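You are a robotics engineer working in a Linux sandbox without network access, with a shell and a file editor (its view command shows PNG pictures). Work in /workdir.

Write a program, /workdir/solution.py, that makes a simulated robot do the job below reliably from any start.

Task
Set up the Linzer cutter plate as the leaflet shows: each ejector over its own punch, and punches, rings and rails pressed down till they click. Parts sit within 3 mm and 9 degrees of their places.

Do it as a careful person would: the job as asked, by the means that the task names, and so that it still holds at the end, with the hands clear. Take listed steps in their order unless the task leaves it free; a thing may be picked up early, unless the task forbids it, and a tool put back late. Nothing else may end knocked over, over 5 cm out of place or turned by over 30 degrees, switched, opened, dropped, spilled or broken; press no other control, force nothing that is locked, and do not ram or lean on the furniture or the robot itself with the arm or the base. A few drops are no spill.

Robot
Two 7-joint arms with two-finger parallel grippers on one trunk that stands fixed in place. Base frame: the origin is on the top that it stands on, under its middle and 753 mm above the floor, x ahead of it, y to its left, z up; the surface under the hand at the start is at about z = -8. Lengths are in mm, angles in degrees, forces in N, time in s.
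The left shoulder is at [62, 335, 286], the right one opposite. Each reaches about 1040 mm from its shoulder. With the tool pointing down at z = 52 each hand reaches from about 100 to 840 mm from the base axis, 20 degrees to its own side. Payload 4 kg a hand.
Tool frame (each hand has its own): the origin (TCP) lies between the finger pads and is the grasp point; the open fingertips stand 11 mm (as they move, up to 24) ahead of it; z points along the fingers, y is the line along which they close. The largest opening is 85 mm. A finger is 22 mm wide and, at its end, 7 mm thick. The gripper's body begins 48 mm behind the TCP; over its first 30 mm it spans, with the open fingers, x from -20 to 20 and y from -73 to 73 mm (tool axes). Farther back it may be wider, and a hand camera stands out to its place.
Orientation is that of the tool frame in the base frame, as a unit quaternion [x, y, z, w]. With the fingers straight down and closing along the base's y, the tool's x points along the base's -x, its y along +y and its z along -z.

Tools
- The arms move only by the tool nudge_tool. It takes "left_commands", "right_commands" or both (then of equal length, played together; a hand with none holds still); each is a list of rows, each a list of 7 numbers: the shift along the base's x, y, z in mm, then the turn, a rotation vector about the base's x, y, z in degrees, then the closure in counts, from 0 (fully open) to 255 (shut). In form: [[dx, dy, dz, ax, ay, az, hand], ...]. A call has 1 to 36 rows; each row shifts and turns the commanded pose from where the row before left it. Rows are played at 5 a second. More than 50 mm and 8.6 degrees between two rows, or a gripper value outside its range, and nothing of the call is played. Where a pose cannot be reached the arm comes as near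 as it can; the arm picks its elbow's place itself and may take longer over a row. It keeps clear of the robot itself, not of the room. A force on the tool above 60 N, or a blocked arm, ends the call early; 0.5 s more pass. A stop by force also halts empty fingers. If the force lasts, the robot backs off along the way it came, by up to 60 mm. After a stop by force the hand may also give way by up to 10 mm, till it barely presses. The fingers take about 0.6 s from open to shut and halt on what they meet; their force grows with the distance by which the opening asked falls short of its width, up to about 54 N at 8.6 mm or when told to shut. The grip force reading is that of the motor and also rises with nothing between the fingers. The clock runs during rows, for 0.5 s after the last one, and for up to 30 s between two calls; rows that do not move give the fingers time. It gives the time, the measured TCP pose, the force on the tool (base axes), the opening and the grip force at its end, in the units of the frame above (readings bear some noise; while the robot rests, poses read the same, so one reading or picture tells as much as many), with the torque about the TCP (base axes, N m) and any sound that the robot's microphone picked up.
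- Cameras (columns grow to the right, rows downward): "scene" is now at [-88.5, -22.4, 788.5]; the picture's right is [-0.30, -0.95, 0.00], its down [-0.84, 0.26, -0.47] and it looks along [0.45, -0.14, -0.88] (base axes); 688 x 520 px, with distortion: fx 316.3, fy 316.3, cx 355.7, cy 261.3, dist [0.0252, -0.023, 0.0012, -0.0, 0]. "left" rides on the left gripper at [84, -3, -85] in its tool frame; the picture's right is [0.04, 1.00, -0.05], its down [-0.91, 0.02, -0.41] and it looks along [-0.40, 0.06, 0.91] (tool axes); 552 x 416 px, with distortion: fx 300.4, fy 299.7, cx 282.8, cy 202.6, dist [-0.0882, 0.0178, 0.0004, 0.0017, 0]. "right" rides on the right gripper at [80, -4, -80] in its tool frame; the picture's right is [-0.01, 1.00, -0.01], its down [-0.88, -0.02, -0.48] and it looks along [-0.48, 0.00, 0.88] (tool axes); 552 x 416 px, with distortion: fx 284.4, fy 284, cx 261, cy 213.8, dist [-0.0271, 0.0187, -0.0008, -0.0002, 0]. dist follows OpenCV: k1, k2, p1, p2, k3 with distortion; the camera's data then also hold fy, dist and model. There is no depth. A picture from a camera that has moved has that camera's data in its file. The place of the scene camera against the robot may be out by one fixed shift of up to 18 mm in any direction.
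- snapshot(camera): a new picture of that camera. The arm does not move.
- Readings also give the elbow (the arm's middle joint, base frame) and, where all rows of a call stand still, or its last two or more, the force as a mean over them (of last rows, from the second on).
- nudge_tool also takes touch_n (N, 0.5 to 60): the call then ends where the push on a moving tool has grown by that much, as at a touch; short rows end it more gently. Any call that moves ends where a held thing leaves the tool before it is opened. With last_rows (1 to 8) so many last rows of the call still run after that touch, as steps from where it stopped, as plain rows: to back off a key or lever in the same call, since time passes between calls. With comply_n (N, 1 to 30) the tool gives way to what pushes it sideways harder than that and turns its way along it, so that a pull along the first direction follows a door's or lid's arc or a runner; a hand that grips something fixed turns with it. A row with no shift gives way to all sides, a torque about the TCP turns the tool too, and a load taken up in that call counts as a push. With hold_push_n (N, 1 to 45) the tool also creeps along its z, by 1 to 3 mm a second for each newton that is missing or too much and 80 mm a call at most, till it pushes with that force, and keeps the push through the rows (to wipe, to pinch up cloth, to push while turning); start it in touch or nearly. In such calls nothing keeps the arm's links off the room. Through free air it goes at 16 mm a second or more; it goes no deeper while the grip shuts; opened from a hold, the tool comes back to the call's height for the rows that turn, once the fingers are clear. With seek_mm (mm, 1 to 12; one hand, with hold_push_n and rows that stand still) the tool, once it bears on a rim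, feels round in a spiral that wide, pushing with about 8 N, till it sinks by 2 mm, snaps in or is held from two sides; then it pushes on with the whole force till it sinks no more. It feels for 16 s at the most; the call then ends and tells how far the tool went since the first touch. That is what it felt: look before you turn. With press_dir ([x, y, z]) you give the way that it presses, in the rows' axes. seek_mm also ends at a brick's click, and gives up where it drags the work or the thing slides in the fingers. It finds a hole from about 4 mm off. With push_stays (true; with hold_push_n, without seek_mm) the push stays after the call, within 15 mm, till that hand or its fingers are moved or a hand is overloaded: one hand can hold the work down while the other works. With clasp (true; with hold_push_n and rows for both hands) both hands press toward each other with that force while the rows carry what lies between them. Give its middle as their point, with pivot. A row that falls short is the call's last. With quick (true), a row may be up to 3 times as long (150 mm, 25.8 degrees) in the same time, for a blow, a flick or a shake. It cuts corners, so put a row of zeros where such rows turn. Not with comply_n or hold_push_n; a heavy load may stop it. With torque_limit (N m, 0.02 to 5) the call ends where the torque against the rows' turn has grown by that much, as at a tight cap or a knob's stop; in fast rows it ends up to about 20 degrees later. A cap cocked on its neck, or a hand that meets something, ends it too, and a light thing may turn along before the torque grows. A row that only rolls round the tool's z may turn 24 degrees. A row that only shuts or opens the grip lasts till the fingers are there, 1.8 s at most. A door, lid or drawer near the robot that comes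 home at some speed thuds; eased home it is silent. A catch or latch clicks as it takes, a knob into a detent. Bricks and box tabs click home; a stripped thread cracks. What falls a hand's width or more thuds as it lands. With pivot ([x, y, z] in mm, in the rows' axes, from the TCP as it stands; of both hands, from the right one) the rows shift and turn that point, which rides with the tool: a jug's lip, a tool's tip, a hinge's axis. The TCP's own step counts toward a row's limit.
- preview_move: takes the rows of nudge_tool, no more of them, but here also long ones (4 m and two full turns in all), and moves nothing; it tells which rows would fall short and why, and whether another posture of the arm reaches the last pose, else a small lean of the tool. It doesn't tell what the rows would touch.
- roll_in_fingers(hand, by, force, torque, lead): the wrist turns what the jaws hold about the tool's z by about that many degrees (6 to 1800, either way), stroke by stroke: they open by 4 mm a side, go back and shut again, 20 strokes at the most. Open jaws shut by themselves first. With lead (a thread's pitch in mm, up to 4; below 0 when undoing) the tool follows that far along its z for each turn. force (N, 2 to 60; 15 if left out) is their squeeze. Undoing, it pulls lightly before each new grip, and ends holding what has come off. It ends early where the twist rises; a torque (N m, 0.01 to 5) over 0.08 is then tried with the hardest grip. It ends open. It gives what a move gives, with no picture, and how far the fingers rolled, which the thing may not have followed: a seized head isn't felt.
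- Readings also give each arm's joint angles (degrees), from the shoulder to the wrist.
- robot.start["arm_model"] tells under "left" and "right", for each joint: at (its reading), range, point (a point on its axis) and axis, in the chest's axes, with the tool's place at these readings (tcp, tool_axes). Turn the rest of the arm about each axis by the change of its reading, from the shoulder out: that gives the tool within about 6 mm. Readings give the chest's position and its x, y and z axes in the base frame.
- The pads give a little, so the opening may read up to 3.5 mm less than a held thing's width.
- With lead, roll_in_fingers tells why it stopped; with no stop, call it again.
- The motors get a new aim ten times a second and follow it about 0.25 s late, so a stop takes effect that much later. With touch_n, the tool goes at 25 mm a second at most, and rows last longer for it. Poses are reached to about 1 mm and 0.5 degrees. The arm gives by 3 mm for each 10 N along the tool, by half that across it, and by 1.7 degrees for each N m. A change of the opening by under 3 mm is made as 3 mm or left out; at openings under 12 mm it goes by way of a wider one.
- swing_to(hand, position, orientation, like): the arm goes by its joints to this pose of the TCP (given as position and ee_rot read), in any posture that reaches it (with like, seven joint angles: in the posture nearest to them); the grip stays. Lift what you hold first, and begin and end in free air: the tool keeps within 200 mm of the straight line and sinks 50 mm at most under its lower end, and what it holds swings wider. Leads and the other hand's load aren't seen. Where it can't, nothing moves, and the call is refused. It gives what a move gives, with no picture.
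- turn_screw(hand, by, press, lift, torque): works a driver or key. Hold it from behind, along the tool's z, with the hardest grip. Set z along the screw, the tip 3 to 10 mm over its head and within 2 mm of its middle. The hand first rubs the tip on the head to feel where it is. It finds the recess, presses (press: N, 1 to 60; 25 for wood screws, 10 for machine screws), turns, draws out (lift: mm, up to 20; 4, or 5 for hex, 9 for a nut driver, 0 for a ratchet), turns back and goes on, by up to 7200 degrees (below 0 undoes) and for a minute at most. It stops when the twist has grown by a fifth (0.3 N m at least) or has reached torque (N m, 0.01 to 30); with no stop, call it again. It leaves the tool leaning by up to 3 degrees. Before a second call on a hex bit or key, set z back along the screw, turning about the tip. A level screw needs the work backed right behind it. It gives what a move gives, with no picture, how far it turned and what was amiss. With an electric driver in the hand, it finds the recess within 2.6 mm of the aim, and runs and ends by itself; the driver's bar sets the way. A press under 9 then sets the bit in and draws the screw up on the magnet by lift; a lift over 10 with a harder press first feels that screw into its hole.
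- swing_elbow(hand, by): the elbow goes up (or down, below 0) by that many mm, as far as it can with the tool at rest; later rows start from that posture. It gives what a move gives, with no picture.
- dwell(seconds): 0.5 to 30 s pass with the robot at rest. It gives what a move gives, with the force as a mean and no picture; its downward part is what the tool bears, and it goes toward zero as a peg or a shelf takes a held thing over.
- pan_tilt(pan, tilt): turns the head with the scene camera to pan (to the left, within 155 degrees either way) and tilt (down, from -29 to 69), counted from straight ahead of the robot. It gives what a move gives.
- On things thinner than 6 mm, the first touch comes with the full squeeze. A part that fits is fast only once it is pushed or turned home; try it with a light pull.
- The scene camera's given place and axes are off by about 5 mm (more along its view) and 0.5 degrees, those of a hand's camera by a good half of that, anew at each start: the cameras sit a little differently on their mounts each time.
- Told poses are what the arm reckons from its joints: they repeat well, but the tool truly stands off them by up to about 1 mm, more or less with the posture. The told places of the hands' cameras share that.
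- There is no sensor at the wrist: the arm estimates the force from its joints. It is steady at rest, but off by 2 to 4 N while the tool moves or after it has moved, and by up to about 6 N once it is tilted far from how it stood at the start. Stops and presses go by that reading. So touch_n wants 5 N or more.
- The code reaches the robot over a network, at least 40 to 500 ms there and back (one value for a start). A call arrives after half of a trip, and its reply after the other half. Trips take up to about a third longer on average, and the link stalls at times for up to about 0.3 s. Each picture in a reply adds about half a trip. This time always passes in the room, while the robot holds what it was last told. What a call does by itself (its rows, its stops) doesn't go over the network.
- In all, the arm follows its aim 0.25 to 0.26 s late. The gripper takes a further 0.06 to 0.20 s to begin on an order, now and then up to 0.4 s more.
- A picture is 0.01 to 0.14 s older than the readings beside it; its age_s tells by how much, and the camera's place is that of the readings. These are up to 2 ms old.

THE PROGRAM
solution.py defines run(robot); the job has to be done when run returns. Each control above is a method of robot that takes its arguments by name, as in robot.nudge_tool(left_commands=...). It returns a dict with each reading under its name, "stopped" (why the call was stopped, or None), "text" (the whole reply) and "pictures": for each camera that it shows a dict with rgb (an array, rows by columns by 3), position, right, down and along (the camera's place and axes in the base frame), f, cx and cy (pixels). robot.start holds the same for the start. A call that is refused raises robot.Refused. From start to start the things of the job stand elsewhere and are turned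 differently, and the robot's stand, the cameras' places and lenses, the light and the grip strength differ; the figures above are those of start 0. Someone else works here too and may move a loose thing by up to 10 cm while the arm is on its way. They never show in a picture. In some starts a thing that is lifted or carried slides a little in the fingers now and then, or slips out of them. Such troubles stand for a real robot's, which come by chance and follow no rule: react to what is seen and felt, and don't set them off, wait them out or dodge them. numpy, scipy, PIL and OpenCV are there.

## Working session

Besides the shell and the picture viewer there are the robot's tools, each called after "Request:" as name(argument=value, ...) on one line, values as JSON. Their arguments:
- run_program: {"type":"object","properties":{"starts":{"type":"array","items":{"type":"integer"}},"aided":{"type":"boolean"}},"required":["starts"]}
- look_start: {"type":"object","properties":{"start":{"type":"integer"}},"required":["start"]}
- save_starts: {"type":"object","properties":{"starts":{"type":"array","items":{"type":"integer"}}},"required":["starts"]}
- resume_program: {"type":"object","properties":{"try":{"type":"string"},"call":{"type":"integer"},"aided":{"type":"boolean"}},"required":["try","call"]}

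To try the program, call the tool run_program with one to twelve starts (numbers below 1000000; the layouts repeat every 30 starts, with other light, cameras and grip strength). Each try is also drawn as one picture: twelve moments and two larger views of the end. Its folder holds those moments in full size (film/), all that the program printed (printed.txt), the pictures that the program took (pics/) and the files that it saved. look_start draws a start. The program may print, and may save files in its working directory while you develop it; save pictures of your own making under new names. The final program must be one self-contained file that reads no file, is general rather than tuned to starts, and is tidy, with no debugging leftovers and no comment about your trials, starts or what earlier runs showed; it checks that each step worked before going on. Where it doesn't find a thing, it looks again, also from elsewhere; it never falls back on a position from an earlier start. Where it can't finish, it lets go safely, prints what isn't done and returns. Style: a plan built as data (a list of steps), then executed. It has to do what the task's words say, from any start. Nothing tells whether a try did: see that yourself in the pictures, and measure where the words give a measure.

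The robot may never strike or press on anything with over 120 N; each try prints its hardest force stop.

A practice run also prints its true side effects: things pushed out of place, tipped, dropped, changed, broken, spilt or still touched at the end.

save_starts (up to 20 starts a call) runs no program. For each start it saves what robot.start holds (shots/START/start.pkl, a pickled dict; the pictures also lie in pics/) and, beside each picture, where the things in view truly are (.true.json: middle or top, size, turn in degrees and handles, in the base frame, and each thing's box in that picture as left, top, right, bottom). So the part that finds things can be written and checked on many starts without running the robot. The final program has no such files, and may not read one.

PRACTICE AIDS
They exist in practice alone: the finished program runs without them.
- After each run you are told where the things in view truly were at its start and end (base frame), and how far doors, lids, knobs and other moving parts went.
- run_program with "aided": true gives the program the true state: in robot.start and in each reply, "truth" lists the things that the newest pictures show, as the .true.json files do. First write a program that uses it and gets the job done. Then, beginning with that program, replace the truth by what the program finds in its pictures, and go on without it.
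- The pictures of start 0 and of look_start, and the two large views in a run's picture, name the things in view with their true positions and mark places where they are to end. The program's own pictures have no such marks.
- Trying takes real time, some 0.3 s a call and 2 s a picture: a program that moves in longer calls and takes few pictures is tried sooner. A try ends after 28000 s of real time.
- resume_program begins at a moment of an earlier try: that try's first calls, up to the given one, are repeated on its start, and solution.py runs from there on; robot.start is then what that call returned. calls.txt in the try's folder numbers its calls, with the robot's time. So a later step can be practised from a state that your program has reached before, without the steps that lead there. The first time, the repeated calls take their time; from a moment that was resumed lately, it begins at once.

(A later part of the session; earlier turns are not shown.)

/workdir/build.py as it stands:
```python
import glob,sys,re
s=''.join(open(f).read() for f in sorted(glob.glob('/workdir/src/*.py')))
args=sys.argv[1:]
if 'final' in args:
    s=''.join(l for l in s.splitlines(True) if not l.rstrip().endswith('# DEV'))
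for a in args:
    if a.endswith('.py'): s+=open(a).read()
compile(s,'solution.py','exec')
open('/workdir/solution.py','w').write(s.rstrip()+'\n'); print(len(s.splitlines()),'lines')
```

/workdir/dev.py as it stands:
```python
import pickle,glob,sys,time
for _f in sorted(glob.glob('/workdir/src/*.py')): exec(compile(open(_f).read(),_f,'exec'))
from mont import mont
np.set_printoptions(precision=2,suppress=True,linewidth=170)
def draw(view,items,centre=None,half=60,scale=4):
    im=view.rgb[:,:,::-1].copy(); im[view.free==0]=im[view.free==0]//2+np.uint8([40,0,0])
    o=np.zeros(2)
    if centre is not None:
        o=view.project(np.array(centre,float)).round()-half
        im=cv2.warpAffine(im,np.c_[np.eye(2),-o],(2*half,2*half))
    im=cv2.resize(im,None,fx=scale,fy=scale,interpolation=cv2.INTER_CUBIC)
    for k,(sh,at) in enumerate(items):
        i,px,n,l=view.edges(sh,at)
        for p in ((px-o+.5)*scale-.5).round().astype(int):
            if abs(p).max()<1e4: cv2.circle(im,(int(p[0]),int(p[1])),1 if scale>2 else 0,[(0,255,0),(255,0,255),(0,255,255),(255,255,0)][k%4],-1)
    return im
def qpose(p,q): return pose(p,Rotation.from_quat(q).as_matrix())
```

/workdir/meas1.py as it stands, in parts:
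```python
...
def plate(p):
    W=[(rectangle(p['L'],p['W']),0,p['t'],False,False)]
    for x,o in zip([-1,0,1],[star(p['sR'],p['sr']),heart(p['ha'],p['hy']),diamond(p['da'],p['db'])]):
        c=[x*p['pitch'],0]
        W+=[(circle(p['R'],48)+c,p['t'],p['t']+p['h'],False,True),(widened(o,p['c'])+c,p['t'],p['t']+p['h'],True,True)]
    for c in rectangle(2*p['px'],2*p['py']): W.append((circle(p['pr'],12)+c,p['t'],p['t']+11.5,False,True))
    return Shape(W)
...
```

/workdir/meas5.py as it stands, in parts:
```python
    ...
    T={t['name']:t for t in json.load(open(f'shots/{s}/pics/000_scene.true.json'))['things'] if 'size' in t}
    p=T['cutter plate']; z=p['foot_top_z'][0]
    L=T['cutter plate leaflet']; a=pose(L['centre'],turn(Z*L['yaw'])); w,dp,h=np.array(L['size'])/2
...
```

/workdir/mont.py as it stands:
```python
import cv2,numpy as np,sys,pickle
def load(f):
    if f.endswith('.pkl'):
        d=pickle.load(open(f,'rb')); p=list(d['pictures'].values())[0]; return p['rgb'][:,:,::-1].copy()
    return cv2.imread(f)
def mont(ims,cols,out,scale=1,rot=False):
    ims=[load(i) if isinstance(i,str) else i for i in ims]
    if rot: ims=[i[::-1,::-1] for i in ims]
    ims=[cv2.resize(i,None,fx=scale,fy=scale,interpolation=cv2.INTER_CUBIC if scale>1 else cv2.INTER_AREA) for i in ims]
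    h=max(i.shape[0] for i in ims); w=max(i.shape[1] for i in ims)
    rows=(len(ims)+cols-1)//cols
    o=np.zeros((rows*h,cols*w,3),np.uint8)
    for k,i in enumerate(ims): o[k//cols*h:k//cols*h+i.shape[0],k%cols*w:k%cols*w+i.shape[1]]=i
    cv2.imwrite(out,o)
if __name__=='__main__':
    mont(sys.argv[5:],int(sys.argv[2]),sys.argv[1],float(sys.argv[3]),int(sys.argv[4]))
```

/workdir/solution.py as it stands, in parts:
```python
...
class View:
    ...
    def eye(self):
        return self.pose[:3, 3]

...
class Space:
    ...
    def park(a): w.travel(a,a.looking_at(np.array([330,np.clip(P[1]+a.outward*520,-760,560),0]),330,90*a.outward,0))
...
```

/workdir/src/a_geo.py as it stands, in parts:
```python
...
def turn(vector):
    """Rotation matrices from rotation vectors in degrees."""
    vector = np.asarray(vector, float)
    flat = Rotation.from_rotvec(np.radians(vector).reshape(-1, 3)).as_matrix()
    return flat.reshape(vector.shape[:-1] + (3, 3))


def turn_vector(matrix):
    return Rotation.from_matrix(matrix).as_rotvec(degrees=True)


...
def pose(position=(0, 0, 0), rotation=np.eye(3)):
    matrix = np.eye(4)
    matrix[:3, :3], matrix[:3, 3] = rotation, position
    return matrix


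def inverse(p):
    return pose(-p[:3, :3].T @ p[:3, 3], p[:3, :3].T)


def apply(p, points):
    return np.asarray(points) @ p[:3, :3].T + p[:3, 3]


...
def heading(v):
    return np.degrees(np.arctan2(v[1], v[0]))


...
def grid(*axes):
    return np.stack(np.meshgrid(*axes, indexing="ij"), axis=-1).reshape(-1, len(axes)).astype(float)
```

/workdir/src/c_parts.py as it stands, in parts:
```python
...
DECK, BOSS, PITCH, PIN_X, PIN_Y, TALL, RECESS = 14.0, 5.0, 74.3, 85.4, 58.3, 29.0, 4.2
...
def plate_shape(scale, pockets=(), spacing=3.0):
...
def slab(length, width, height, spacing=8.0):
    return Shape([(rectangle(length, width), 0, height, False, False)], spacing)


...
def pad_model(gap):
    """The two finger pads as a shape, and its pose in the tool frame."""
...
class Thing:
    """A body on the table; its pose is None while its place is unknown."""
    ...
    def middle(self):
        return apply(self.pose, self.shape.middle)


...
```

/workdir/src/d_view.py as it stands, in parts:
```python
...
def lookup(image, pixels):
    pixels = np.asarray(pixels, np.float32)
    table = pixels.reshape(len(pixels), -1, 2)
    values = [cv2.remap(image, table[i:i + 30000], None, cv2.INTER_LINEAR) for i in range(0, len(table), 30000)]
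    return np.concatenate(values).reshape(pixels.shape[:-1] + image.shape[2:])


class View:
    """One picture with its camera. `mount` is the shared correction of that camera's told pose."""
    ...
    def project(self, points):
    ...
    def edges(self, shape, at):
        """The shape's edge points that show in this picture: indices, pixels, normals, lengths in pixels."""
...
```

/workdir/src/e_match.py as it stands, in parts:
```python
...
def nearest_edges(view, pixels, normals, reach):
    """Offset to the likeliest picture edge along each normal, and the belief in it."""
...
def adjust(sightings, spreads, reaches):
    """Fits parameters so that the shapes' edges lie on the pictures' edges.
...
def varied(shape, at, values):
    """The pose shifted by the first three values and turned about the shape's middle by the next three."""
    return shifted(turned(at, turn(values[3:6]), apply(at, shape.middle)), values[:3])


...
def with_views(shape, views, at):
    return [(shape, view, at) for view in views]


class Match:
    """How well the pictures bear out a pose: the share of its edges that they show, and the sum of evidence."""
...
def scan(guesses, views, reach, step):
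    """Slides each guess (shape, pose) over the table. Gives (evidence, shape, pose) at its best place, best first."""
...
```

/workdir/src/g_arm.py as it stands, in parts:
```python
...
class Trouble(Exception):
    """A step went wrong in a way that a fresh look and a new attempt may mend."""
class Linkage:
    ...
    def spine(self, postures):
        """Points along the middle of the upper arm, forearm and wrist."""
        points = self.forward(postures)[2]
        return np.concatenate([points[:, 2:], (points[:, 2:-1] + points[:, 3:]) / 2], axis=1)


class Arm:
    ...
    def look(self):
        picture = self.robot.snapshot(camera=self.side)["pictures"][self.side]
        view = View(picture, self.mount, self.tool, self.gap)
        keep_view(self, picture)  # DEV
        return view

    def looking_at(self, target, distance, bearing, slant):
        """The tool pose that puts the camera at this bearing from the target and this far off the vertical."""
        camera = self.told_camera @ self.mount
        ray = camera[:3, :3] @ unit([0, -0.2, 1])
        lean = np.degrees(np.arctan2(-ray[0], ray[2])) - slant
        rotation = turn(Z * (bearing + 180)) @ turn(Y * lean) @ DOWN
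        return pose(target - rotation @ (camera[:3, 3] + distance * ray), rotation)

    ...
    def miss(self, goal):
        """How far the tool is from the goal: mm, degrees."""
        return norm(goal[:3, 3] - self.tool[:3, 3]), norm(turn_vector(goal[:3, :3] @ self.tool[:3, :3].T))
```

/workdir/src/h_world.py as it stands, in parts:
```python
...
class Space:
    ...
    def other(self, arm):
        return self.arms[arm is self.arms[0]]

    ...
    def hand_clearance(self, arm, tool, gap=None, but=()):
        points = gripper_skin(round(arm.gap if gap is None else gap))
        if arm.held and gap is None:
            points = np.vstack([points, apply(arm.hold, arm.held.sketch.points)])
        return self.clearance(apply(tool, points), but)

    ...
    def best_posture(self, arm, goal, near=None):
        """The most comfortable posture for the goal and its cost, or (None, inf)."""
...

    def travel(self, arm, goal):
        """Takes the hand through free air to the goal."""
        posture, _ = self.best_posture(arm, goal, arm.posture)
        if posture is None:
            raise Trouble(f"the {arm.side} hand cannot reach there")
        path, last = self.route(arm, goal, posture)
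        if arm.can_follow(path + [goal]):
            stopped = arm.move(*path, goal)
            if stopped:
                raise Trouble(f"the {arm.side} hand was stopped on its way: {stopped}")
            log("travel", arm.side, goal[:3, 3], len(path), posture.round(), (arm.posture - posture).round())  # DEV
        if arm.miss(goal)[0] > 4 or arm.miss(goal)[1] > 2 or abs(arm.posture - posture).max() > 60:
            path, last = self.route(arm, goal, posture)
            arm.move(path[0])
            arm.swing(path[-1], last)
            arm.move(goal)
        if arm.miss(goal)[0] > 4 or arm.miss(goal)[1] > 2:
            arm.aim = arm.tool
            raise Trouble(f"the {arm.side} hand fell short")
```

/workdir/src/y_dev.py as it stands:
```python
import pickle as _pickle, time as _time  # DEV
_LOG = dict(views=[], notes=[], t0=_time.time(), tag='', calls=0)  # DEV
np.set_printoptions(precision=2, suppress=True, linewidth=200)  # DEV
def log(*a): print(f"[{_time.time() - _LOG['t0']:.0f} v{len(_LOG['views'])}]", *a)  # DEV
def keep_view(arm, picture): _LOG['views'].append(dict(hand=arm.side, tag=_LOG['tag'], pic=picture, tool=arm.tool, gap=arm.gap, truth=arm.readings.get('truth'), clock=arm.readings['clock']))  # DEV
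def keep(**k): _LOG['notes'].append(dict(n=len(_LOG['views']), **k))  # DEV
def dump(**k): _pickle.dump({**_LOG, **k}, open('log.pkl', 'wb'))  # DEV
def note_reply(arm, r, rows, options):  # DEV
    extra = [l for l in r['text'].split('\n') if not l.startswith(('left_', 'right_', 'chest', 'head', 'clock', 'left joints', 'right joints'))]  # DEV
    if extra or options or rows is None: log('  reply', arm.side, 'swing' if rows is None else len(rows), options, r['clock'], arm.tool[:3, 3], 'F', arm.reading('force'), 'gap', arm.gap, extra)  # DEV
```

View /workdir/v/a.png

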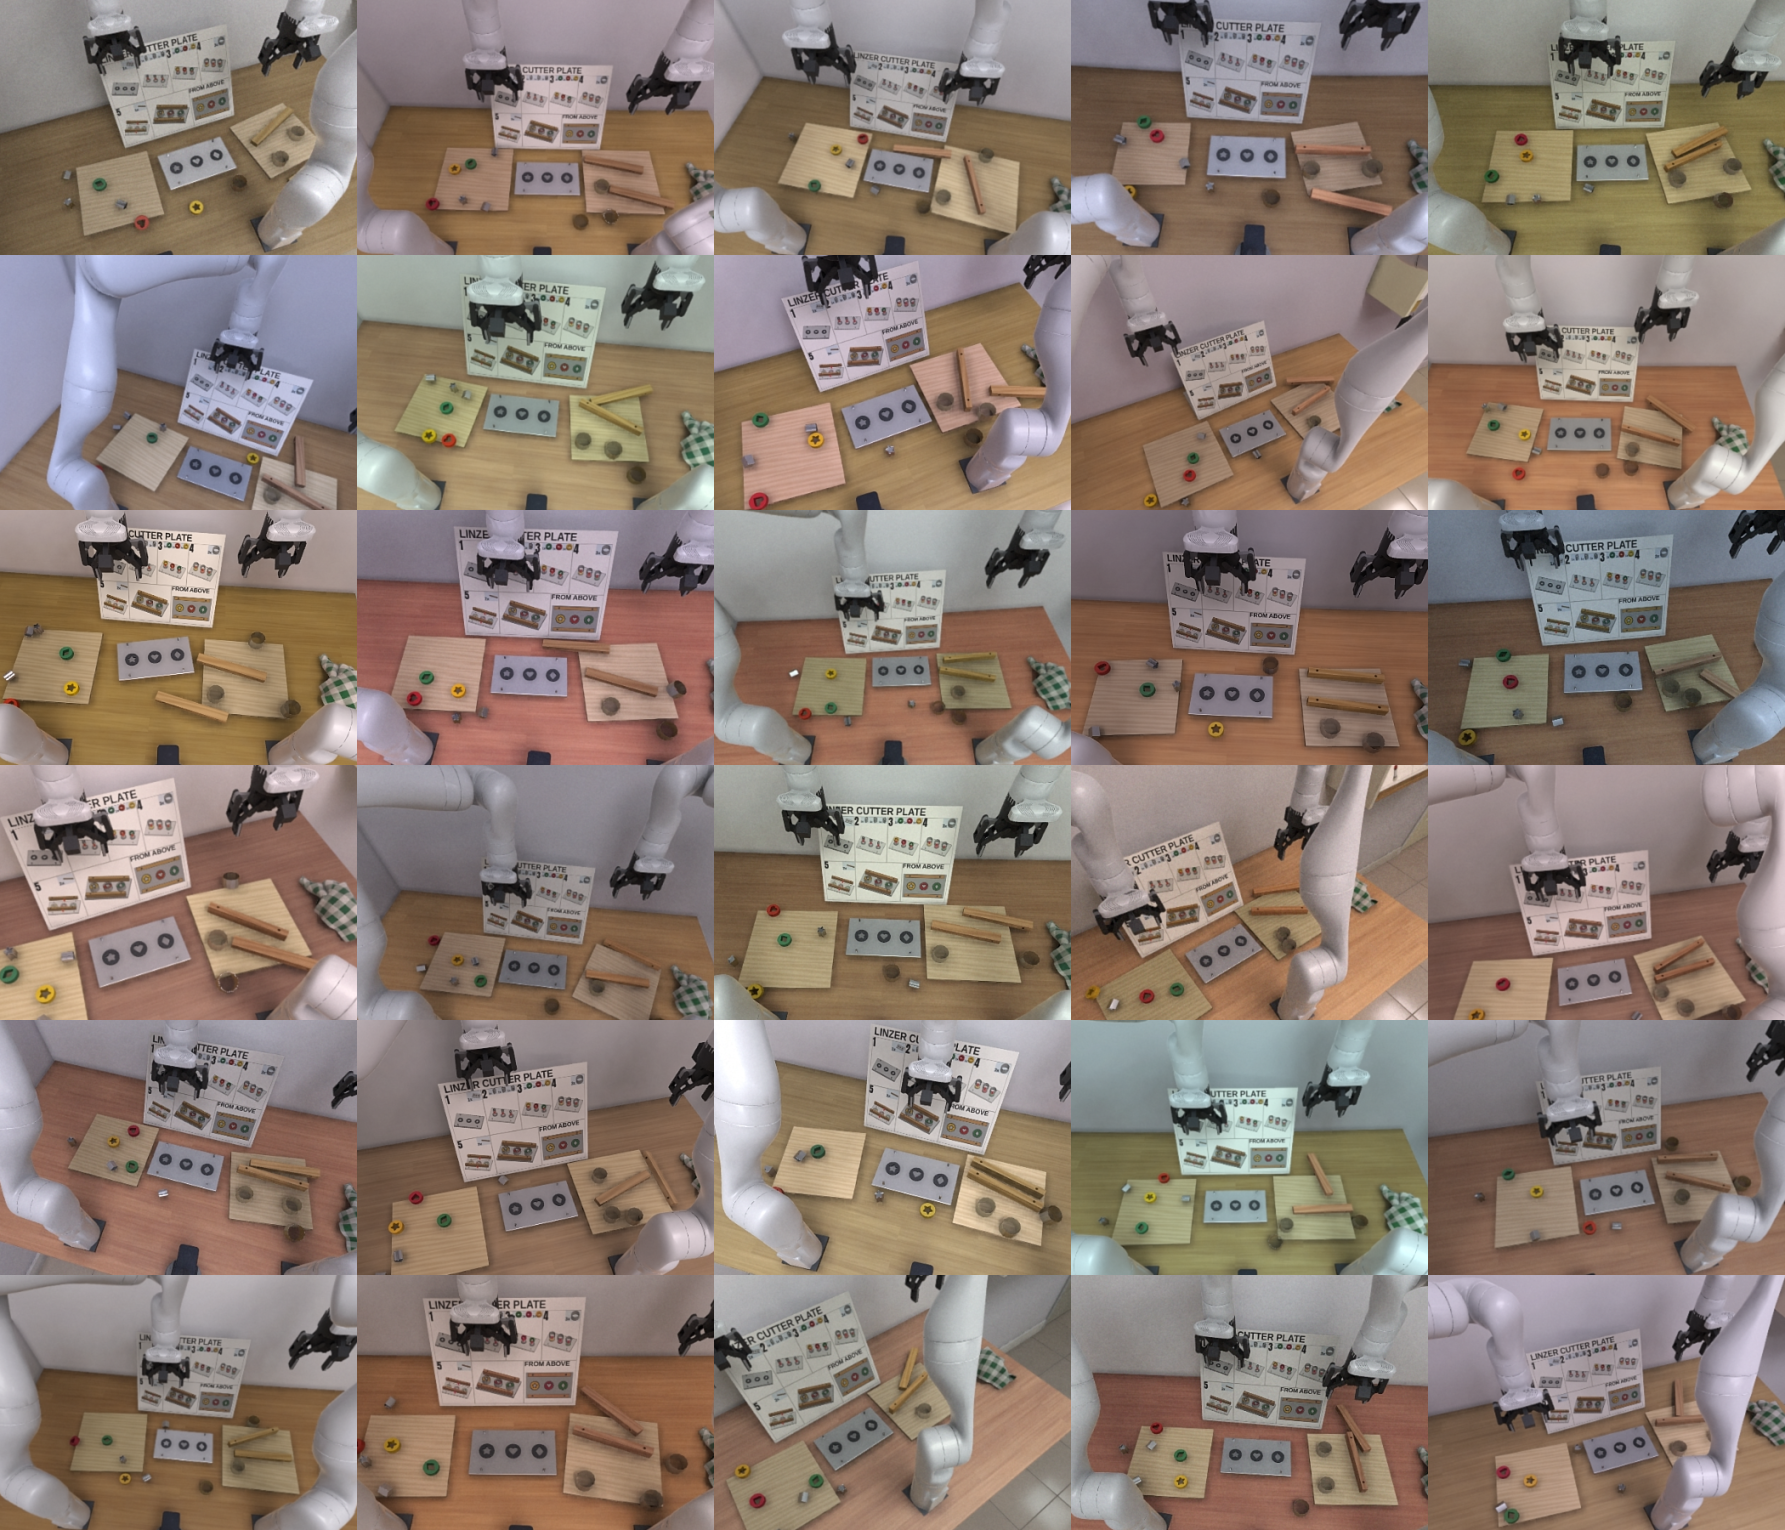

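```bash
cd /workdir && cat > src/i_scout.py <<'EOF'
# --------------------------------------------------------------------------- finding things

def strongest(matches):
    return max(matches, key=lambda match: match.evidence)


def stretched(at, percent):
    return at @ np.diag([*(1 + np.ones(3) * percent / 100), 1])


class Scout(Space):
    """Finds the things on the table in the cameras' pictures."""

    def watch(self, arm, target, distance, bearing, slant):
        """Takes a picture of the target from the reachable viewpoint nearest to the one asked for."""
        options = grid([0, 20, -20, 45, -45, 80, -80, 120, -120, 180], [0, 15, -15, 30], [0, 40, 90])
        for swing, lean, back in options[np.argsort(abs(options) @ [1, 1.5, 0.8])]:
            goal = arm.looking_at(target, distance + back, bearing + swing, slant + lean)
            if self.hand_clearance(arm, goal) > 15 and self.best_posture(arm, goal)[1] < 25:
                self.travel(arm, goal)
                return arm.look()
        raise Trouble(f"the {arm.side} camera cannot get a view of the place")

    def search_plate(self, views, centres, reach, step, scales, turns):
        """The best match of the plate, and its scale."""
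        shapes, found, matches = [plate_shape(scale, spacing=12) for scale in scales], [], []
        for centre in centres:
            guesses = [(shape, pose([*centre, self.floor], turn(Z * a))) for shape in shapes for a in turns]
            found += scan(guesses, views, reach, step)[:3]
        for _, shape, at in sorted(found, key=lambda entry: -entry[0])[:6]:
            values = adjust(lambda v: with_views(shape, views, stretched(varied(shape, at, v), v[6])),
                            [10, 10, 0.1, 0.01, 0.01, 5, 3], [4, 3, 2, 1.5])
            scale = shape.height / DECK * (1 + values[6] / 100)
            matches.append(Match(plate_shape(scale), views, varied(shape, at, values)))
        return strongest(matches)

    def find_plate_and_leaflet(self):
        picture = self.robot.start["pictures"]["scene"]
        for pan in (0, 25, -25, None):
            view = View(picture, np.eye(4))
            match = self.search_plate([view], grid([370], range(-450, 451, 300)), 160, 5,
                                      (0.93, 1.0, 1.07), range(-180, 0, 5))
            if match.share > 0.65:
                break
            if pan is None:
                raise Trouble("the plate is nowhere to be seen")
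            self.robot.pan_tilt(pan=pan, tilt=62)
            picture = self.robot.snapshot(camera="scene")["pictures"]["scene"]
        self.plate, self.scale = Thing("plate", match.shape, match.pose), match.shape.height / DECK
        self.find_leaflet(view)

    def find_leaflet(self, view):
        """Finds the leaflet by its foot, where wood gives way to white paper behind the plate."""
        blue = np.log(cv2.GaussianBlur(view.rgb[..., 2].astype(np.float32), (0, 0), 0.7) + 10)
        band = grid(range(-200, 201, 10), [-8, -4, 4, 8], [0])
        feet = [self.plate.pose @ pose([x, y, 0], turn(Z * a))
                for x, y, a in grid(range(-100, 101, 20), range(80, 260, 3), range(-24, 25, 2))]
        tones = lookup(blue, view.project(np.array([apply(foot, band) for foot in feet]))).reshape(len(feet), -1, 4)
        steps = np.clip(tones[..., 2:].min(2) - tones[..., :2].max(2), 0, 0.5).sum(1)
        self.leaflet = Thing("leaflet", slab(470, 350, 2), feet[steps.argmax()] @ pose(rotation=turn(54 * X)) @ pose(175 * Y))

    def calibrate(self, arm, views):
        """Fits the hand camera's mount, the plate's pose and the kit's scale to these pictures of the plate."""
        shape, sightings = self.plate.shape, []
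        turns = heading(self.plate.pose[:3, 0]) + np.arange(-4, 5, 2)
        start = self.search_plate(views, [self.plate.middle[:2]], 40, 4, [self.scale], turns).pose
        pads, tips = pad_model(views[0].gap)

        def sightings(values, with_pads):
            at = stretched(varied(shape, start, values), values[6])
            undo = inverse(pose(values[7:10], turn(values[10:])))
            seen = with_views(shape, views, at) + [(pads, view, view.tool @ tips) for view in views if with_pads]
            return [(body, view, view.pose @ undo @ inverse(view.pose) @ place) for body, view, place in seen]

        for with_pads, reaches in ((False, (12, 9, 6, 4, 3, 2)), (True, (4, 3, 2, 1.5, 1.5))):
            values = adjust(lambda v: sightings(v, with_pads), [9, 9, 9, 0.01, 0.01, 3, 3, 4, 4, 3, 1, 1, 1], reaches)
            arm.mount[:] = arm.mount @ pose(values[7:10], turn(values[10:]))
            start, self.scale = varied(shape, start, values), self.scale * (1 + values[6] / 100)
            shape = plate_shape(self.scale)
            log("calib", arm.side, start[:3, 3], round(self.scale, 4), arm.mount[:3, 3], turn_vector(arm.mount[:3, :3]), round(Match(shape, views, start).share, 2))  # DEV
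        if Match(shape, views, start).share < 0.5:
            raise Trouble(f"the {arm.side} camera does not show the plate where it should be")
        self.leaflet.pose = start @ inverse(self.plate.pose) @ self.leaflet.pose
        self.plate.shape, self.plate.pose, self.floor = shape, start, start[2, 3]

    def look_round(self):
        """Calibrates both hand cameras on the plate and photographs the table on either side of it."""
        views = []
        for arm in self.arms[::-1]:
            home = heading(arm.linkage.shoulder - self.plate.middle)
            close = [self.watch(arm, self.plate.middle, 225, home + swing * arm.outward, slant)
                     for swing, slant in ((110, 10), (40, 0), (-20, 30))]
            self.calibrate(arm, close)
            for offset in range(40, 521, 120):
                target = np.array([335, self.plate.middle[1] + offset * arm.outward, self.floor])
                views.append(self.watch(arm, target, 310, 90 * arm.outward, 0))
        return views


EOF
python3 - <<'EOF'
s=open('/workdir/src/h_world.py').read()
s=s.replace('''    def travel(self, arm, goal):
        """Takes the hand through free air to the goal."""
''','''    def park(self, arm):
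        """Takes the hand up and out to its own side, unless it is there."""
        goal = arm.looking_at([335, self.plate.middle[1] + 520 * arm.outward, self.floor], 310, 90 * arm.outward, 0)
        if arm.miss(goal)[0] > 60:
            self.travel(arm, goal, alone=False)

    def travel(self, arm, goal, alone=True):
        """Takes the hand through free air to the goal; the other hand first makes way if it is to be alone."""
        if alone:
            self.park(self.other(arm))
''')
s=s.replace('''        if arm.miss(goal)[0] > 4 or arm.miss(goal)[1] > 2 or abs(arm.posture - posture).max() > 60:
''','''        if arm.miss(goal)[0] > 4 or arm.miss(goal)[1] > 2 or abs(arm.posture - posture)[3:].max() > 70:
''')
open('/workdir/src/h_world.py','w').write(s)
EOF
cat > t2.py <<'EOF'
exec(open('dev.py').read())
import json
class R: pass
for s in range(int(sys.argv[1]),int(sys.argv[2])):
    r=R(); r.start=pickle.load(open(f'shots/{s}/start.pkl','rb'))
    T={t['name']:t for f in glob.glob(f'shots/{s}/pics/*.true.json') for t in json.load(open(f))['things']}
    w=Scout(r); t=time.time(); w.find_plate_and_leaflet(); L=T['cutter plate leaflet']
    d=(w.plate.middle-T['cutter plate']['centre']+[0,0,7])
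    print(s,apply(inverse(w.leaflet.pose),L['centre']+d).round()[[0,2]],round(heading(w.leaflet.pose[:3,0])-L['yaw']),end=' | ')
EOF
export OMP_NUM_THREADS=1 OPENBLAS_NUM_THREADS=1; python3 t2.py 0 20 > /tmp/a.txt & OMP_NUM_THREADS=1 python3 t2.py 20 40 > /tmp/b.txt; wait; cat /tmp/a.txt /tmp/b.txt | sed 's/np.float64//g'
cat > t_survey.py <<'EOF'
def run(robot):
    w=Scout(robot)
    try:
        w.find_plate_and_leaflet(); w.look_round()
    except Trouble as e: log('trouble',e); print('trouble',e)
    dump(start=robot.start); print('done',len(_LOG['views']))
EOF
python3 - <<'EOF'
s=open('/workdir/src/y_dev.py').read()
s=s.replace('''*a)  # DEV
def keep_view''','''*a, file=_LOGFILE, flush=True)  # DEV
def keep_view''').replace("np.set_printoptions(precision=2, suppress=True, linewidth=200)  # DEV","np.set_printoptions(precision=2, suppress=True, linewidth=200, legacy='1.25')  # DEV\n_LOGFILE = None if 'OFFLINE' in globals() else open('log.txt', 'w')  # DEV")
open('/workdir/src/y_dev.py','w').write(s)
s=open('/workdir/dev.py').read()
open('/workdir/dev.py','w').write("import os\nos.environ['OMP_NUM_THREADS']=os.environ['OPENBLAS_NUM_THREADS']='1'\nOFFLINE=1\n"+s)
EOF
python3 -c "import numpy; print(numpy.__version__)"; python3 build.py t_survey.py
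```

```text
0 [1. 3.] 0 | 1 [-0.  4.] 0 | 2 [-0.  3.] 0 | 3 [4. 3.] 0 | 4 [-3.  5.] -1 | 5 [-7.  1.] 0 | 6 [31.  5.] -1 | 7 [-9.  3.] 1 | 8 [1. 1.] 1 | 9 [2. 3.] -1 | 10 [2. 5.] 1 | 11 [21.  6.] 0 | 12 [-10.  -0.] -1 | 13 [11.  8.] -1 | 14 [-6.  5.] 1 | 15 [13.  7.] -1 | 16 [-10.   3.] -1 | 17 [20.  7.] 0 | 18 [7. 5.] -1 | 19 [17.  5.] 0 | 20 [1. 4.] 1 | 21 [20.  5.] -1 | 22 [2. 3.] 1 | 23 [-1.  3.] 0 | 24 [0. 7.] 0 | 25 [-8. -0.] -1 | 26 [-3.  3.] -1 | 27 [20.  5.] 0 | 28 [11.  5.] 0 | 29 [-13.   3.] 0 | 30 [1. 3.] 1 | 31 [-1.  9.] -1 | 32 [2. 6.] 1 | 33 [1. 6.] -1 | 34 [0. 2.] 0 | 35 [-6.  3.] 0 | 36 [11.  3.] -1 | 37 [-8.  1.] 1 | 38 [2. 4.] 1 | 39 [1. 2.] -1 | 2.3.5
910 lines
```

Request:
run_program(starts=[2,5,8,29], aided=true)

```text
start 2: the program ran to its end; ended at 68 s after 52 calls; force stops 0; side effects: none; picture: runs/006_start2/film.png
truly, at the start (base frame, mm): star ejector middle [402.0, 250.0, 11.0], turned 102.0 degrees; heart ejector middle [460.0, 156.0, 11.0], turned -68.0 degrees; diamond ejector middle [248.0, 297.0, 11.0], turned -33.0 degrees; star punch middle [450.0, 435.0, 5.0], turned -42.0 degrees; fluted ring middle [238.0, -150.0, 18.0], turned 36.0 degrees; heart punch middle [344.0, 186.0, 15.0], turned -114.0 degrees; fluted ring middle [419.0, -309.0, 18.0], turned 75.0 degrees; diamond punch middle [253.0, 83.0, 1.0], turned 157.0 degrees; fluted ring middle [196.0, -87.0, 11.0], turned -51.0 degrees; roller rail middle [299.0, -256.0, 18.0], turned -170.0 degrees; roller rail middle [424.0, -74.0, 7.0], turned -95.0 degrees; cutter plate leaflet middle [596.0, 16.0, 114.0], turned -97.0 degrees; ring board middle [299.0, -270.0, -3.0], turned -101.0 degrees; cutter plate middle [341.0, 6.0, 5.0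], turned -97.0 degrees; punch board middle [374.0, 279.0, -3.0], turned -97.0 degrees
truly, at the end (base frame, mm): star ejector middle [402.0, 250.0, 11.0], turned 102.0 degrees; heart ejector middle [460.0, 156.0, 11.0], turned -68.0 degrees; diamond ejector middle [248.0, 297.0, 11.0], turned -33.0 degrees; star punch middle [450.0, 435.0, 5.0], turned -42.0 degrees; fluted ring middle [238.0, -150.0, 18.0], turned 36.0 degrees; heart punch middle [344.0, 186.0, 15.0], turned -114.0 degrees; fluted ring middle [419.0, -309.0, 18.0], turned 75.0 degrees; diamond punch middle [253.0, 83.0, 1.0], turned 157.0 degrees; fluted ring middle [196.0, -87.0, 11.0], turned -51.0 degrees; roller rail middle [299.0, -256.0, 18.0], turned -170.0 degrees; roller rail middle [424.0, -74.0, 7.0], turned -95.0 degrees; green towel middle [217.0, -567.0, 17.0], its own corners [[257.0, -530.0, -5.0], [108.0, -597.0, 18.0], [243.0, -511.0, -7.0], [365.0, -561.0, -4.0]], 16% lying open; punch board middle [374.0, 279.0, -3.0], turned -97.0 degrees; ring board middle [299.0, -270.0, -3.0], turned -101.0 degrees
done 16

start 5: the program ran to its end; ended at 78 s after 52 calls; force stops 0; side effects: none; picture: runs/006_start5/film.png
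truly, at the start (base frame, mm): star ejector middle [447.0, -64.0, 0.0], turned 62.0 degrees; heart ejector middle [194.0, 447.0, 0.0], turned 161.0 degrees; diamond ejector middle [392.0, 318.0, 12.0], turned 171.0 degrees; star punch middle [449.0, 295.0, 19.0], turned -172.0 degrees; fluted ring middle [317.0, -148.0, 19.0], turned 109.0 degrees; heart punch middle [468.0, 462.0, 0.0], turned -23.0 degrees; fluted ring middle [220.0, -283.0, 19.0], turned -1.0 degrees; diamond punch middle [395.0, 473.0, 2.0], turned 16.0 degrees; fluted ring middle [175.0, -189.0, 7.0], turned -177.0 degrees; roller rail middle [350.0, -216.0, 19.0], turned -104.0 degrees; roller rail middle [495.0, -222.0, 11.0], turned 5.0 degrees; cutter plate leaflet middle [596.0, 50.0, 121.0], turned -93.0 degrees; ring board middle [342.0, -225.0, -2.0], turned -90.0 degrees; cutter plate middle [343.0, 51.0, 7.0], turned -91.0 degrees; green towel middle [281.0, -532.0, 19.0], its own corners [[317.0, -491.0, -4.0], [176.0, -573.0, 20.0], [301.0, -474.0, -6.0], [427.0, -510.0, -2.0]], 16% lying open; punch board middle [343.0, 331.0, -2.0], turned -99.0 degrees
truly, at the end (base frame, mm): star ejector middle [447.0, -64.0, 0.0], turned 62.0 degrees; heart ejector middle [194.0, 447.0, 0.0], turned 161.0 degrees; diamond ejector middle [392.0, 318.0, 12.0], turned 171.0 degrees; star punch middle [449.0, 295.0, 19.0], turned -172.0 degrees; fluted ring middle [317.0, -148.0, 19.0], turned 109.0 degrees; heart punch middle [468.0, 462.0, 0.0], turned -23.0 degrees; fluted ring middle [220.0, -283.0, 19.0], turned -1.0 degrees; diamond punch middle [395.0, 473.0, 2.0], turned 16.0 degrees; fluted ring middle [175.0, -189.0, 7.0], turned -177.0 degrees; roller rail middle [350.0, -216.0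, 19.0], turned -104.0 degrees; roller rail middle [495.0, -222.0, 11.0], turned 5.0 degrees; green towel middle [281.0, -532.0, 19.0], its own corners [[317.0, -491.0, -4.0], [176.0, -573.0, 20.0], [301.0, -474.0, -6.0], [427.0, -510.0, -2.0]], 16% lying open; punch board middle [343.0, 331.0, -2.0], turned -99.0 degrees; ring board middle [342.0, -225.0, -2.0], turned -90.0 degrees
done 16

start 8: the program ran to its end; ended at 43 s after 30 calls; force stops 0; side effects: none; picture: runs/006_start8/film.png
truly, at the start (base frame, mm): star ejector middle [250.0, 150.0, 7.0], turned 59.0 degrees; heart ejector middle [270.0, 1.0, 20.0], turned -75.0 degrees; diamond ejector middle [328.0, -35.0, 20.0], turned 44.0 degrees; star punch middle [184.0, 46.0, 14.0], turned 73.0 degrees; fluted ring middle [252.0, -525.0, 27.0], turned -132.0 degrees; heart punch middle [235.0, -253.0, 11.0], turned -88.0 degrees; fluted ring middle [203.0, -503.0, 27.0], turned -74.0 degrees; diamond punch middle [405.0, -98.0, 23.0], turned -71.0 degrees; fluted ring middle [166.0, -631.0, 14.0], turned -137.0 degrees; roller rail middle [350.0, -581.0, 27.0], turned 102.0 degrees; roller rail middle [454.0, -647.0, 21.0], turned 65.0 degrees; cutter plate leaflet middle [590.0, -307.0, 122.0], turned -88.0 degrees; ring board middle [321.0, -575.0, 6.0], turned -86.0 degrees; punch board middle [340.0, -10.0, 6.0], turned -91.0 degrees; green towel middle [265.0, -868.0, 26.0], its own corners [[302.0, -827.0, 3.0], [160.0, -908.0, 27.0], [286.0, -810.0, 1.0], [412.0, -848.0, 5.0]], 16% lying open; cutter plate middle [333.0, -285.0, 13.0], turned -91.0 degrees
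truly, at the end (base frame, mm): star ejector middle [250.0, 150.0, 7.0], turned 59.0 degrees; heart ejector middle [270.0, 1.0, 20.0], turned -75.0 degrees; diamond ejector middle [328.0, -35.0, 20.0], turned 44.0 degrees; star punch middle [184.0, 46.0, 14.0], turned 73.0 degrees; fluted ring middle [252.0, -525.0, 27.0], turned -132.0 degrees; heart punch middle [235.0, -253.0, 11.0], turned -88.0 degrees; fluted ring middle [203.0, -503.0, 27.0], turned -74.0 degrees; diamond punch middle [405.0, -98.0, 23.0], turned -71.0 degrees; roller rail middle [350.0, -581.0, 27.0], turned 102.0 degrees; roller rail middle [454.0, -647.0, 21.0], turned 65.0 degrees; green towel middle [265.0, -868.0, 26.0], its own corners [[302.0, -827.0, 3.0], [160.0, -908.0, 27.0], [286.0, -810.0, 1.0], [412.0, -848.0, 5.0]], 16% lying open; ring board middle [321.0, -575.0, 6.0], turned -86.0 degrees; punch board middle [340.0, -10.0, 6.0], turned -91.0 degrees
trouble the left arm cannot get there
done 8

start 29: the program ran to its end; ended at 83 s after 46 calls; force stops 0; side effects: none; picture: runs/006_start29/film.png
truly, at the start (base frame, mm): star ejector middle [325.0, 35.0, 11.0], turned -120.0 degrees; heart ejector middle [390.0, 113.0, 11.0], turned 151.0 degrees; diamond ejector middle [229.0, 117.0, 11.0], turned -67.0 degrees; star punch middle [196.0, -240.0, 6.0], turned -127.0 degrees; fluted ring middle [261.0, -491.0, 18.0], turned 9.0 degrees; heart punch middle [390.0, -153.0, 6.0], turned -153.0 degrees; diamond punch middle [270.0, 142.0, 14.0], turned 114.0 degrees; fluted ring middle [261.0, -646.0, 18.0], turned 54.0 degrees; roller rail middle [365.0, -579.0, 18.0], turned -104.0 degrees; roller rail middle [480.0, -623.0, 10.0],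 turned -30.0 degrees; punch board middle [325.0, 19.0, -3.0], turned -97.0 degrees; ring board middle [326.0, -581.0, -3.0], turned -94.0 degrees; cutter plate leaflet middle [593.0, -278.0, 119.0], turned -91.0 degrees; cutter plate middle [344.0, -300.0, 5.0], turned -93.0 degrees; green towel middle [256.0, -880.0, 17.0], its own corners [[294.0, -841.0, -5.0], [149.0, -917.0, 18.0], [279.0, -823.0, -7.0], [403.0, -865.0, -4.0]], 16% lying open
truly, at the end (base frame, mm): star ejector middle [325.0, 35.0, 11.0], turned -120.0 degrees; heart ejector middle [390.0, 113.0, 11.0], turned 151.0 degrees; diamond ejector middle [229.0, 117.0, 11.0], turned -67.0 degrees; star punch middle [196.0, -240.0, 6.0], turned -127.0 degrees; fluted ring middle [261.0, -491.0, 18.0], turned 9.0 degrees; heart punch middle [390.0, -153.0, 6.0], turned -153.0 degrees; fluted ring middle [164.0, -518.0, 6.0], turned -138.0 degrees; diamond punch middle [270.0, 142.0, 14.0], turned 114.0 degrees; fluted ring middle [261.0, -646.0, 18.0], turned 54.0 degrees; roller rail middle [365.0, -579.0, 18.0], turned -104.0 degrees; roller rail middle [480.0, -623.0, 10.0], turned -30.0 degrees; punch board middle [325.0, 19.0, -3.0], turned -97.0 degrees; green towel middle [256.0, -880.0, 17.0], its own corners [[294.0, -841.0, -5.0], [149.0, -917.0, 18.0], [279.0, -823.0, -7.0], [403.0, -865.0, -4.0]], 16% lying open; ring board middle [326.0, -581.0, -3.0], turned -94.0 degrees; cutter plate middle [344.0, -300.0, 5.0], turned -93.0 degrees; cutter plate leaflet middle [593.0, -278.0, 119.0], turned -91.0 degrees
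trouble the left hand has no clear way
done 14
```

```bash
cd /workdir && grep calib runs/006_start2/log.txt runs/006_start5/log.txt | cut -d: -f2-; tail -7 runs/006_start8/log.txt | cut -c1-330; echo; tail -14 runs/006_start29/log.txt | cut -c1-330
```

```text
[22 v3] calib right [341.07   7.11  -7.84] 0.9698 [ 3.58  0.09 -0.67] [-0.01 -0.24  0.1 ] 0.88
[22 v3] calib right [341.07   7.13  -7.87] 0.9695 [ 3.55 -0.07 -0.58] [-0.04 -0.21 -0.01] 0.88
[52 v11] calib left [340.05   7.   -11.1 ] 0.9805 [-5.79 -0.06  1.09] [ 0.14 -0.03 -0.21] 0.9
[52 v11] calib left [340.07   6.99 -10.98] 0.9855 [-5.99  0.35 -0.17] [ 0.18 -0.07  0.14] 0.89
[24 v3] calib right [343.23  51.11  -6.44] 0.9943 [ 0.49  0.6  -0.93] [ 0.01 -0.49  0.3 ] 0.88
[24 v3] calib right [343.24  51.14  -6.33] 0.9959 [ 0.52  0.6  -1.45] [-0.01 -0.51  0.37] 0.88
[55 v11] calib left [343.26  51.36  -7.21] 0.9784 [-1.3  -0.05 -0.83] [ 0.16  0.36 -0.44] 0.91
[55 v11] calib left [343.27  51.37  -7.19] 0.9785 [-1.36 -0.02 -0.85] [ 0.17  0.39 -0.53] 0.91
[28 v3] travel right [ 318.01 -273.03  202.03] 39 [  30.    8.    0.  123.   17.   59. -130.] [ -9.   0. -10.  -0.   1.   1.  -2.]
[30 v4] travel right [ 318.01 -393.03  202.03] 5 [   6.    3.    0.  128.   21.   52. -109.] [ 0. -0.  0.  0. -0.  0.  0.]
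[32 v5] travel right [ 318.01 -513.03  202.03] 5 [-20.   5.   0. 126.  23.  45. -85.] [11. -1. 12.  0. -2. -0.  2.]
[34 v6] travel right [ 318.01 -633.03  202.03] 5 [-40.  12.   0. 117.  20.  42. -64.] [12. -0. 15.  0. -5. -1.  6.]
[36 v7] travel right [ 318.01 -753.03  202.03] 5 [-52.  23.  -0. 102.  15.  43. -47.] [11.  0. 15.  0. -9. -1.  8.]
[38 v8] preview left hand would fall short: row 19, 20 (row 19: joint 4, 6 at its end (1 is at the shoulder); short by 43.0 mm and 1.0 degrees; another posture of the arm reaches the last pose)
[39 v8] trouble the left arm cannot get there

[31 v3] travel right [ 333.62 -286.19  198.78] 11 [  26.    9.    0.  122.   18.   58. -127.] [10. -0. 11.  0. -2. -1.  2.]
[34 v4] travel right [ 333.62 -406.19  198.78] 5 [   3.    6.    0.  126.   22.   51. -108.] [18. -0. 20.  0. -2. -1.  3.]
[37 v5] travel right [ 333.62 -526.19  198.78] 5 [-21.   8.   0. 124.  23.  45. -85.] [25.  0. 28.  1. -6. -2.  7.]
[40 v6] travel right [ 333.62 -646.19  198.78] 5 [-39.  15.   0. 114.  20.  42. -65.] [ 24.   1.  30.   1. -13.  -2.  13.]
[43 v7] travel right [ 333.62 -766.19  198.78] 5 [-52.  25.  -0.  99.  15.  44. -48.] [ 17.   1.  25.   1. -16.  -1.  15.]
[50 v8] travel left [ 376.72 -292.58  121.6 ] 30 [59. 63. -0. 35. -8. 80. 78.] [ -6.   2. -22.  -0.  21.   0.  -7.]
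[54 v9] travel left [ 322.56 -309.47  124.06] 11 [ 71.  55.  -0.  53.   9.  64. 131.] [-10.   3. -26.  -1.  24.   4. -11.]
[63 v10] travel left [ 325.44 -286.63  124.06] 39 [  73.   51.   19.   64.  -23.   57. -146.] [  5.   2.  12.  -0. -11.   3.   6.]
[64 v11] calib left [ 344.12 -301.41  -10.49] 1.0004 [-0.9  -3.01 -1.05] [ 0.06  0.23 -0.63] 0.86
[64 v11] calib left [ 344.11 -301.42  -10.51] 1.0002 [-1.16 -3.   -1.  ] [ 0.07  0.3  -0.68] 0.86
[66 v11] travel left [ 313.22 -260.93  198.69] 4 [  77.   57.   34.   40.  -26.   92. -146.] [-0. -0. -1.  0.  1. -0. -0.]
[69 v12] travel left [ 313.22 -195.09  191.69] 3 [  77.   59.   34.   37.  -19.  104. -146.] [ 0.  0.  1. -0. -1.  0.  0.]
[72 v13] travel left [313.22 -75.09 191.69] 5 [  75.   41.   22.   73.   -4.   83. -145.] [  9.   3.  18.   1. -10.   1.   9.]
[73 v14] trouble the left hand has no clear way
```

```bash
cd /workdir && cat > /tmp/m.py <<'EOF'
exec(open('dev.py').read())
class R: pass
for s in (8,29):
    r=R(); r.start=pickle.load(open(f'shots/{s}/start.pkl','rb'))
    w=Scout(r); w.find_plate_and_leaflet(); a=w.arms[0]
    print(a.linkage.low,a.linkage.high)
    home=heading(a.linkage.shoulder-w.plate.middle)
    for sw,sl in ((110,10),(90,10),(65,10),(110,30),(40,0),(0,30),(-110,30)):
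        g=a.looking_at(w.plate.middle,225,home+sw,sl); print(sw,sl,g[:3,3],w.best_posture(a,g))
    for off in (280,400,520):
        g=a.looking_at([335,w.plate.middle[1]+off,0],310,90,0); q=w.best_posture(a,g); print(off,q, a.linkage.spine(q[0][None])[0,:,1] if q[0] is not None else 0)
EOF
python3 /tmp/m.py; tail -3 runs/006_start8/calls.txt | cut -c1-400; grep -A16 -e '--- 5 ' lst.txt | grep 'plate \['
```

```text
[-175. -126. -175.    2. -175. -117. -175.] [175. 126. 175. 145. 175. 117. 175.]
110 10 [ 359.09 -247.19  142.15] (array([62.21, 54.88, -0.  , 49.19, -0.59, 75.75, 73.14]), 0.38708683662444376)
90 10 [ 368.47 -255.3   142.15] (array([61.81, 57.2 , -0.  , 44.24, -0.61, 78.59, 93.52]), 0.38209416093078963)
65 10 [ 375.39 -269.12  142.15] (array([ 61.88,  60.68,  -0.  ,  36.71,  -0.53,  82.89, 118.4 ]), 0.3829340449281922)
110 30 [ 323.55 -282.47  145.52] (array([ 74.34,  70.55,   0.01,  17.37,  17.21, 101.29,  62.89]), 0.8886988210766755)
40 0 [ 397.39 -294.73  134.01] (None, inf)
0 30 [ 342.28 -260.07  145.52] (array([  43.39,   48.71,  -40.34,   77.89, -137.65,  -47.47,  -28.01]), 4.611237755693024)
-110 30 [ 356.93 -285.33  145.52] (None, inf)
280 (array([  70.92,   34.85,   24.09,   78.04,   -6.82,   77.85, -137.87]), 1.2468018572473787) [ 220.32  102.77  -41.65 -113.14  -82.46  161.54   30.56  -77.4   -97.8 ]
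400 (array([  48.35,   22.05,    0.04,   97.41,    7.53,   68.66, -141.55]), 0.9543638704624714) [278.86 215.59  75.81   6.85  37.54 247.23 145.7   41.33  22.2 ]
520 (array([  74.25,   15.23,   48.49,  112.8 ,   -2.1 ,   61.73, -115.23]), 1.1737844906765607) [280.07 221.28 156.92 126.88 157.54 250.67 189.1  141.9  142.21]
[-175. -126. -175.    2. -175. -117. -175.] [175. 126. 175. 145. 175. 117. 175.]
110 10 [ 396.85 -299.64  126.75] (array([58.33, 67.33, -0.01, 25.37, -7.9 , 85.39, 76.69]), 0.34649685747541803)
90 10 [ 397.84 -311.36  126.75] (None, inf)
65 10 [ 393.39 -325.34  126.75] (None, inf)
110 30 [ 365.73 -331.28  129.2 ] (None, inf)
40 0 [ 402.74 -344.92  119.8 ] (None, inf)
0 30 [ 341.96 -301.99  129.2 ] (array([  52.11,   57.23,  -35.63,   57.  , -145.19,  -62.58,  -19.71]), 4.906457093176122)
-110 30 [ 377.61 -289.67  129.2 ] (None, inf)
280 (array([  74.47,   40.82,   21.56,   71.21,   -3.89,   85.31, -145.12]), 2.88744589780894) [ 200.61   64.8   -95.13 -174.84 -122.88  132.7   -15.16 -134.98 -148.86]
400 (array([  75.74,   28.66,   28.7 ,   94.89,   -1.49,   73.3 , -137.86]), 1.3230933753758687) [235.1  133.33   7.32 -54.83  -2.88 184.21  70.32 -23.75 -28.85]
520 (array([  78.05,   18.8 ,   41.17,  112.57,    2.31,   64.23, -128.44]), 1.2292345090617656) [266.12 194.92 107.35  65.18 117.12 230.52 151.14  86.27  91.15]
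27 41.4 s snapshot
28 41.6 s preview_move
29 43.2 s nudge_tool
   cutter plate [343, 51, 7] [240, 140, 28] -91.0 0 [-7, 21] slr
```

```bash
cd /workdir && cat >> dev.py <<'EOF'
import json
class R: pass
def load(run,cls=None):
    L=pickle.load(open(glob.glob(f'/workdir/runs/{run}/log.pkl')[-1],'rb')); r=R(); r.start=L['start']; w=(cls or Scout)(r)
    A={a.side:a for a in w.arms}
    vs=[View(v['pic'],A[v['hand']].mount,v['tool'],v['gap']) for v in L['views']]
    for v,d in zip(vs,L['views']): v.hand=d['hand']; v.tag=d['tag']
    return w,vs,L
def truth(s):
    out={}
    for f in glob.glob(f'/workdir/shots/{s}/pics/*.true.json'):
        for t in json.load(open(f))['things']: out[(t['name'],tuple(t['centre']))]=t
    return list(out.values())
EOF
cat > /tmp/m.py <<'EOF'
exec(open('dev.py').read())
log=lambda *a:None
for s in (2,5,8,29):
    w,vs,L=load(f'006_start{s}'); w.find_plate_and_leaflet(); P=[t for t in truth(s) if t['name']=='cutter plate'][0]
    print(s,P['centre'],P['foot_top_z'][0],round(P['size'][0]/240,3))
    for arm in w.arms[::-1]:
        views=[v for v in vs if v.hand==arm.side]
        if not views: continue
        w.calibrate(arm,views[:3]); shape,start=w.plate.shape,w.plate.pose; pads,tips=pad_model(85)
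        for n,sf in ((3,.001),(6,.001),(6,3)):
            def sightings(values):
                at = stretched(varied(shape, start, values), values[6])
                undo = np.diag([1+values[13]/100]*2+[1,1])@inverse(pose(values[7:10], turn(values[10:13])))
                seen = with_views(shape, views[:n], at) + [(pads, view, view.tool @ tips) for view in views[:3]]
                return [(body, view, view.pose @ undo @ inverse(view.pose) @ place) for body, view, place in seen]
            v=adjust(sightings,[9, 9, 9, 0.01, 0.01, 3, 3, 4, 4, 5, 1, 1, 1,sf],(6,4,3,2,1.5,1.5))
            res=[]
            for b,vw,at in sightings(v):
                i,px,nm,l=vw.edges(b,at)
                if len(i): o,t=nearest_edges(vw,px,nm,1.5); res.append(np.sqrt((o*o*t).sum()/t.sum()))
            print(' ',arm.side,n,start[:3,3]+v[:3],round(w.scale*(1+v[6]/100),3),arm.mount[:3,3]+v[7:10],'f',round(v[13],2),np.array(res))
EOF
python3 /tmp/m.py
```

```text
2 [341.0, 6.0, 5.0] -9.0 0.983
  right 3 [341.08   7.14  -7.83] 0.967 [ 3.53 -0.07 -0.11] f 0.0 [0.43 0.4  0.38 0.84 0.69 0.41]
  right 6 [341.12   7.1   -8.19] 0.979 [ 2.33  0.85 -2.51] f -0.0 [0.47 0.42 0.42 0.41 0.63 0.67 0.66 1.31 0.99]
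  right 6 [341.13   7.09  -8.11] 0.98 [ 2.43  1.04 -2.02] f -0.27 [0.47 0.41 0.43 0.4  0.63 0.66 0.7  1.28 1.  ]
  left 3 [340.09   6.99 -10.94] 0.983 [-5.93  0.43  0.29] f -0.0 [0.36 0.44 0.49 0.33 0.54 0.61]
  left 6 [340.16   7.07 -10.66] 0.982 [-5.97  0.    0.31] f 0.0 [0.37 0.45 0.43 0.43 0.57 0.51 0.34 0.72 0.71]
  left 6 [340.16   7.07 -10.68] 0.982 [-5.95 -0.04  0.17] f 0.07 [0.37 0.45 0.43 0.43 0.57 0.51 0.37 0.76 0.73]
5 [343.0, 51.0, 7.0] -7.0 1.0
  right 3 [343.26  51.21  -6.37] 1.002 [ 0.53  0.85 -2.76] f -0.0 [0.47 0.4  0.54 0.77 0.26 0.64]
  right 6 [343.21  51.41  -6.78] 0.998 [-0.79  1.29 -1.31] f -0.0 [0.54 0.43 0.57 0.43 0.61 0.72 0.74 0.82 0.33]
  right 6 [343.24  51.42  -6.71] 1.0 [-0.57  1.81  0.1 ] f -0.82 [0.52 0.43 0.56 0.41 0.64 0.7  2.02 0.56]
  left 3 [343.26  51.37  -7.19] 0.979 [-1.37 -0.02 -0.89] f 0.0 [0.37 0.45 0.41]
  left 6 [343.27  51.37  -7.54] 0.996 [-0.97  0.38 -4.45] f 0.0 [0.38 0.46 0.39 0.4  0.59 0.55 0.83 0.48 1.04]
  left 6 [343.27  51.37  -7.55] 0.996 [-0.97  0.34 -4.53] f 0.05 [0.38 0.46 0.39 0.39 0.59 0.55 0.85 0.49 1.11]
8 [333.0, -285.0, 13.0] 0.0 0.979
  right 3 [ 332.86 -285.67   -1.07] 1.034 [-2.24  0.68 -8.79] f -0.0 [0.43 0.51 0.47 0.68 0.78 1.18]
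  right 6 [ 333.2  -285.28   -0.54] 0.979 [-2.14 -1.44  3.  ] f 0.0 [0.45 0.54 0.5  0.4  0.54 0.64 1.43 1.46 0.7 ]
  right 6 [ 333.2  -285.26   -0.68] 0.979 [-2.12 -1.63  2.55] f 0.27 [0.44 0.54 0.51 0.41 0.53 0.61 1.27 1.33 0.63]
29 [344.0, -300.0, 5.0] -9.0 1.017
  right 3 [ 343.86 -300.57  -10.01] 1.0 [-0.69 -0.91  1.28] f -0.0 [0.46 0.49 0.48]
  right 6 [ 343.59 -300.4    -9.99] 1.019 [-0.74 -0.39 -3.15] f 0.0 [0.47 0.5  0.57 0.65 0.65 0.79]
  right 6 [ 343.6  -300.34  -10.3 ] 1.019 [-0.82 -1.11 -4.9 ] f 0.92 [0.45 0.51 0.6  0.59 0.64 0.73 0.18]
  left 3 [ 344.11 -301.42  -10.5 ] 0.998 [-1.2  -3.1  -0.41] f -0.0 [0.42 0.51 0.42 0.56 0.41 0.38]
  left 6 [ 344.21 -301.28   -9.78] 1.017 [ 0.8  -2.19 -5.32] f -0.0 [0.47 0.5  0.44 0.39 0.61 0.64 0.68 0.29 0.61]
  left 6 [ 344.2  -301.29   -9.81] 1.017 [ 0.8  -2.19 -5.19] f -0.08 [0.47 0.5  0.44 0.39 0.61 0.65 0.66 0.28 0.6 ]
```

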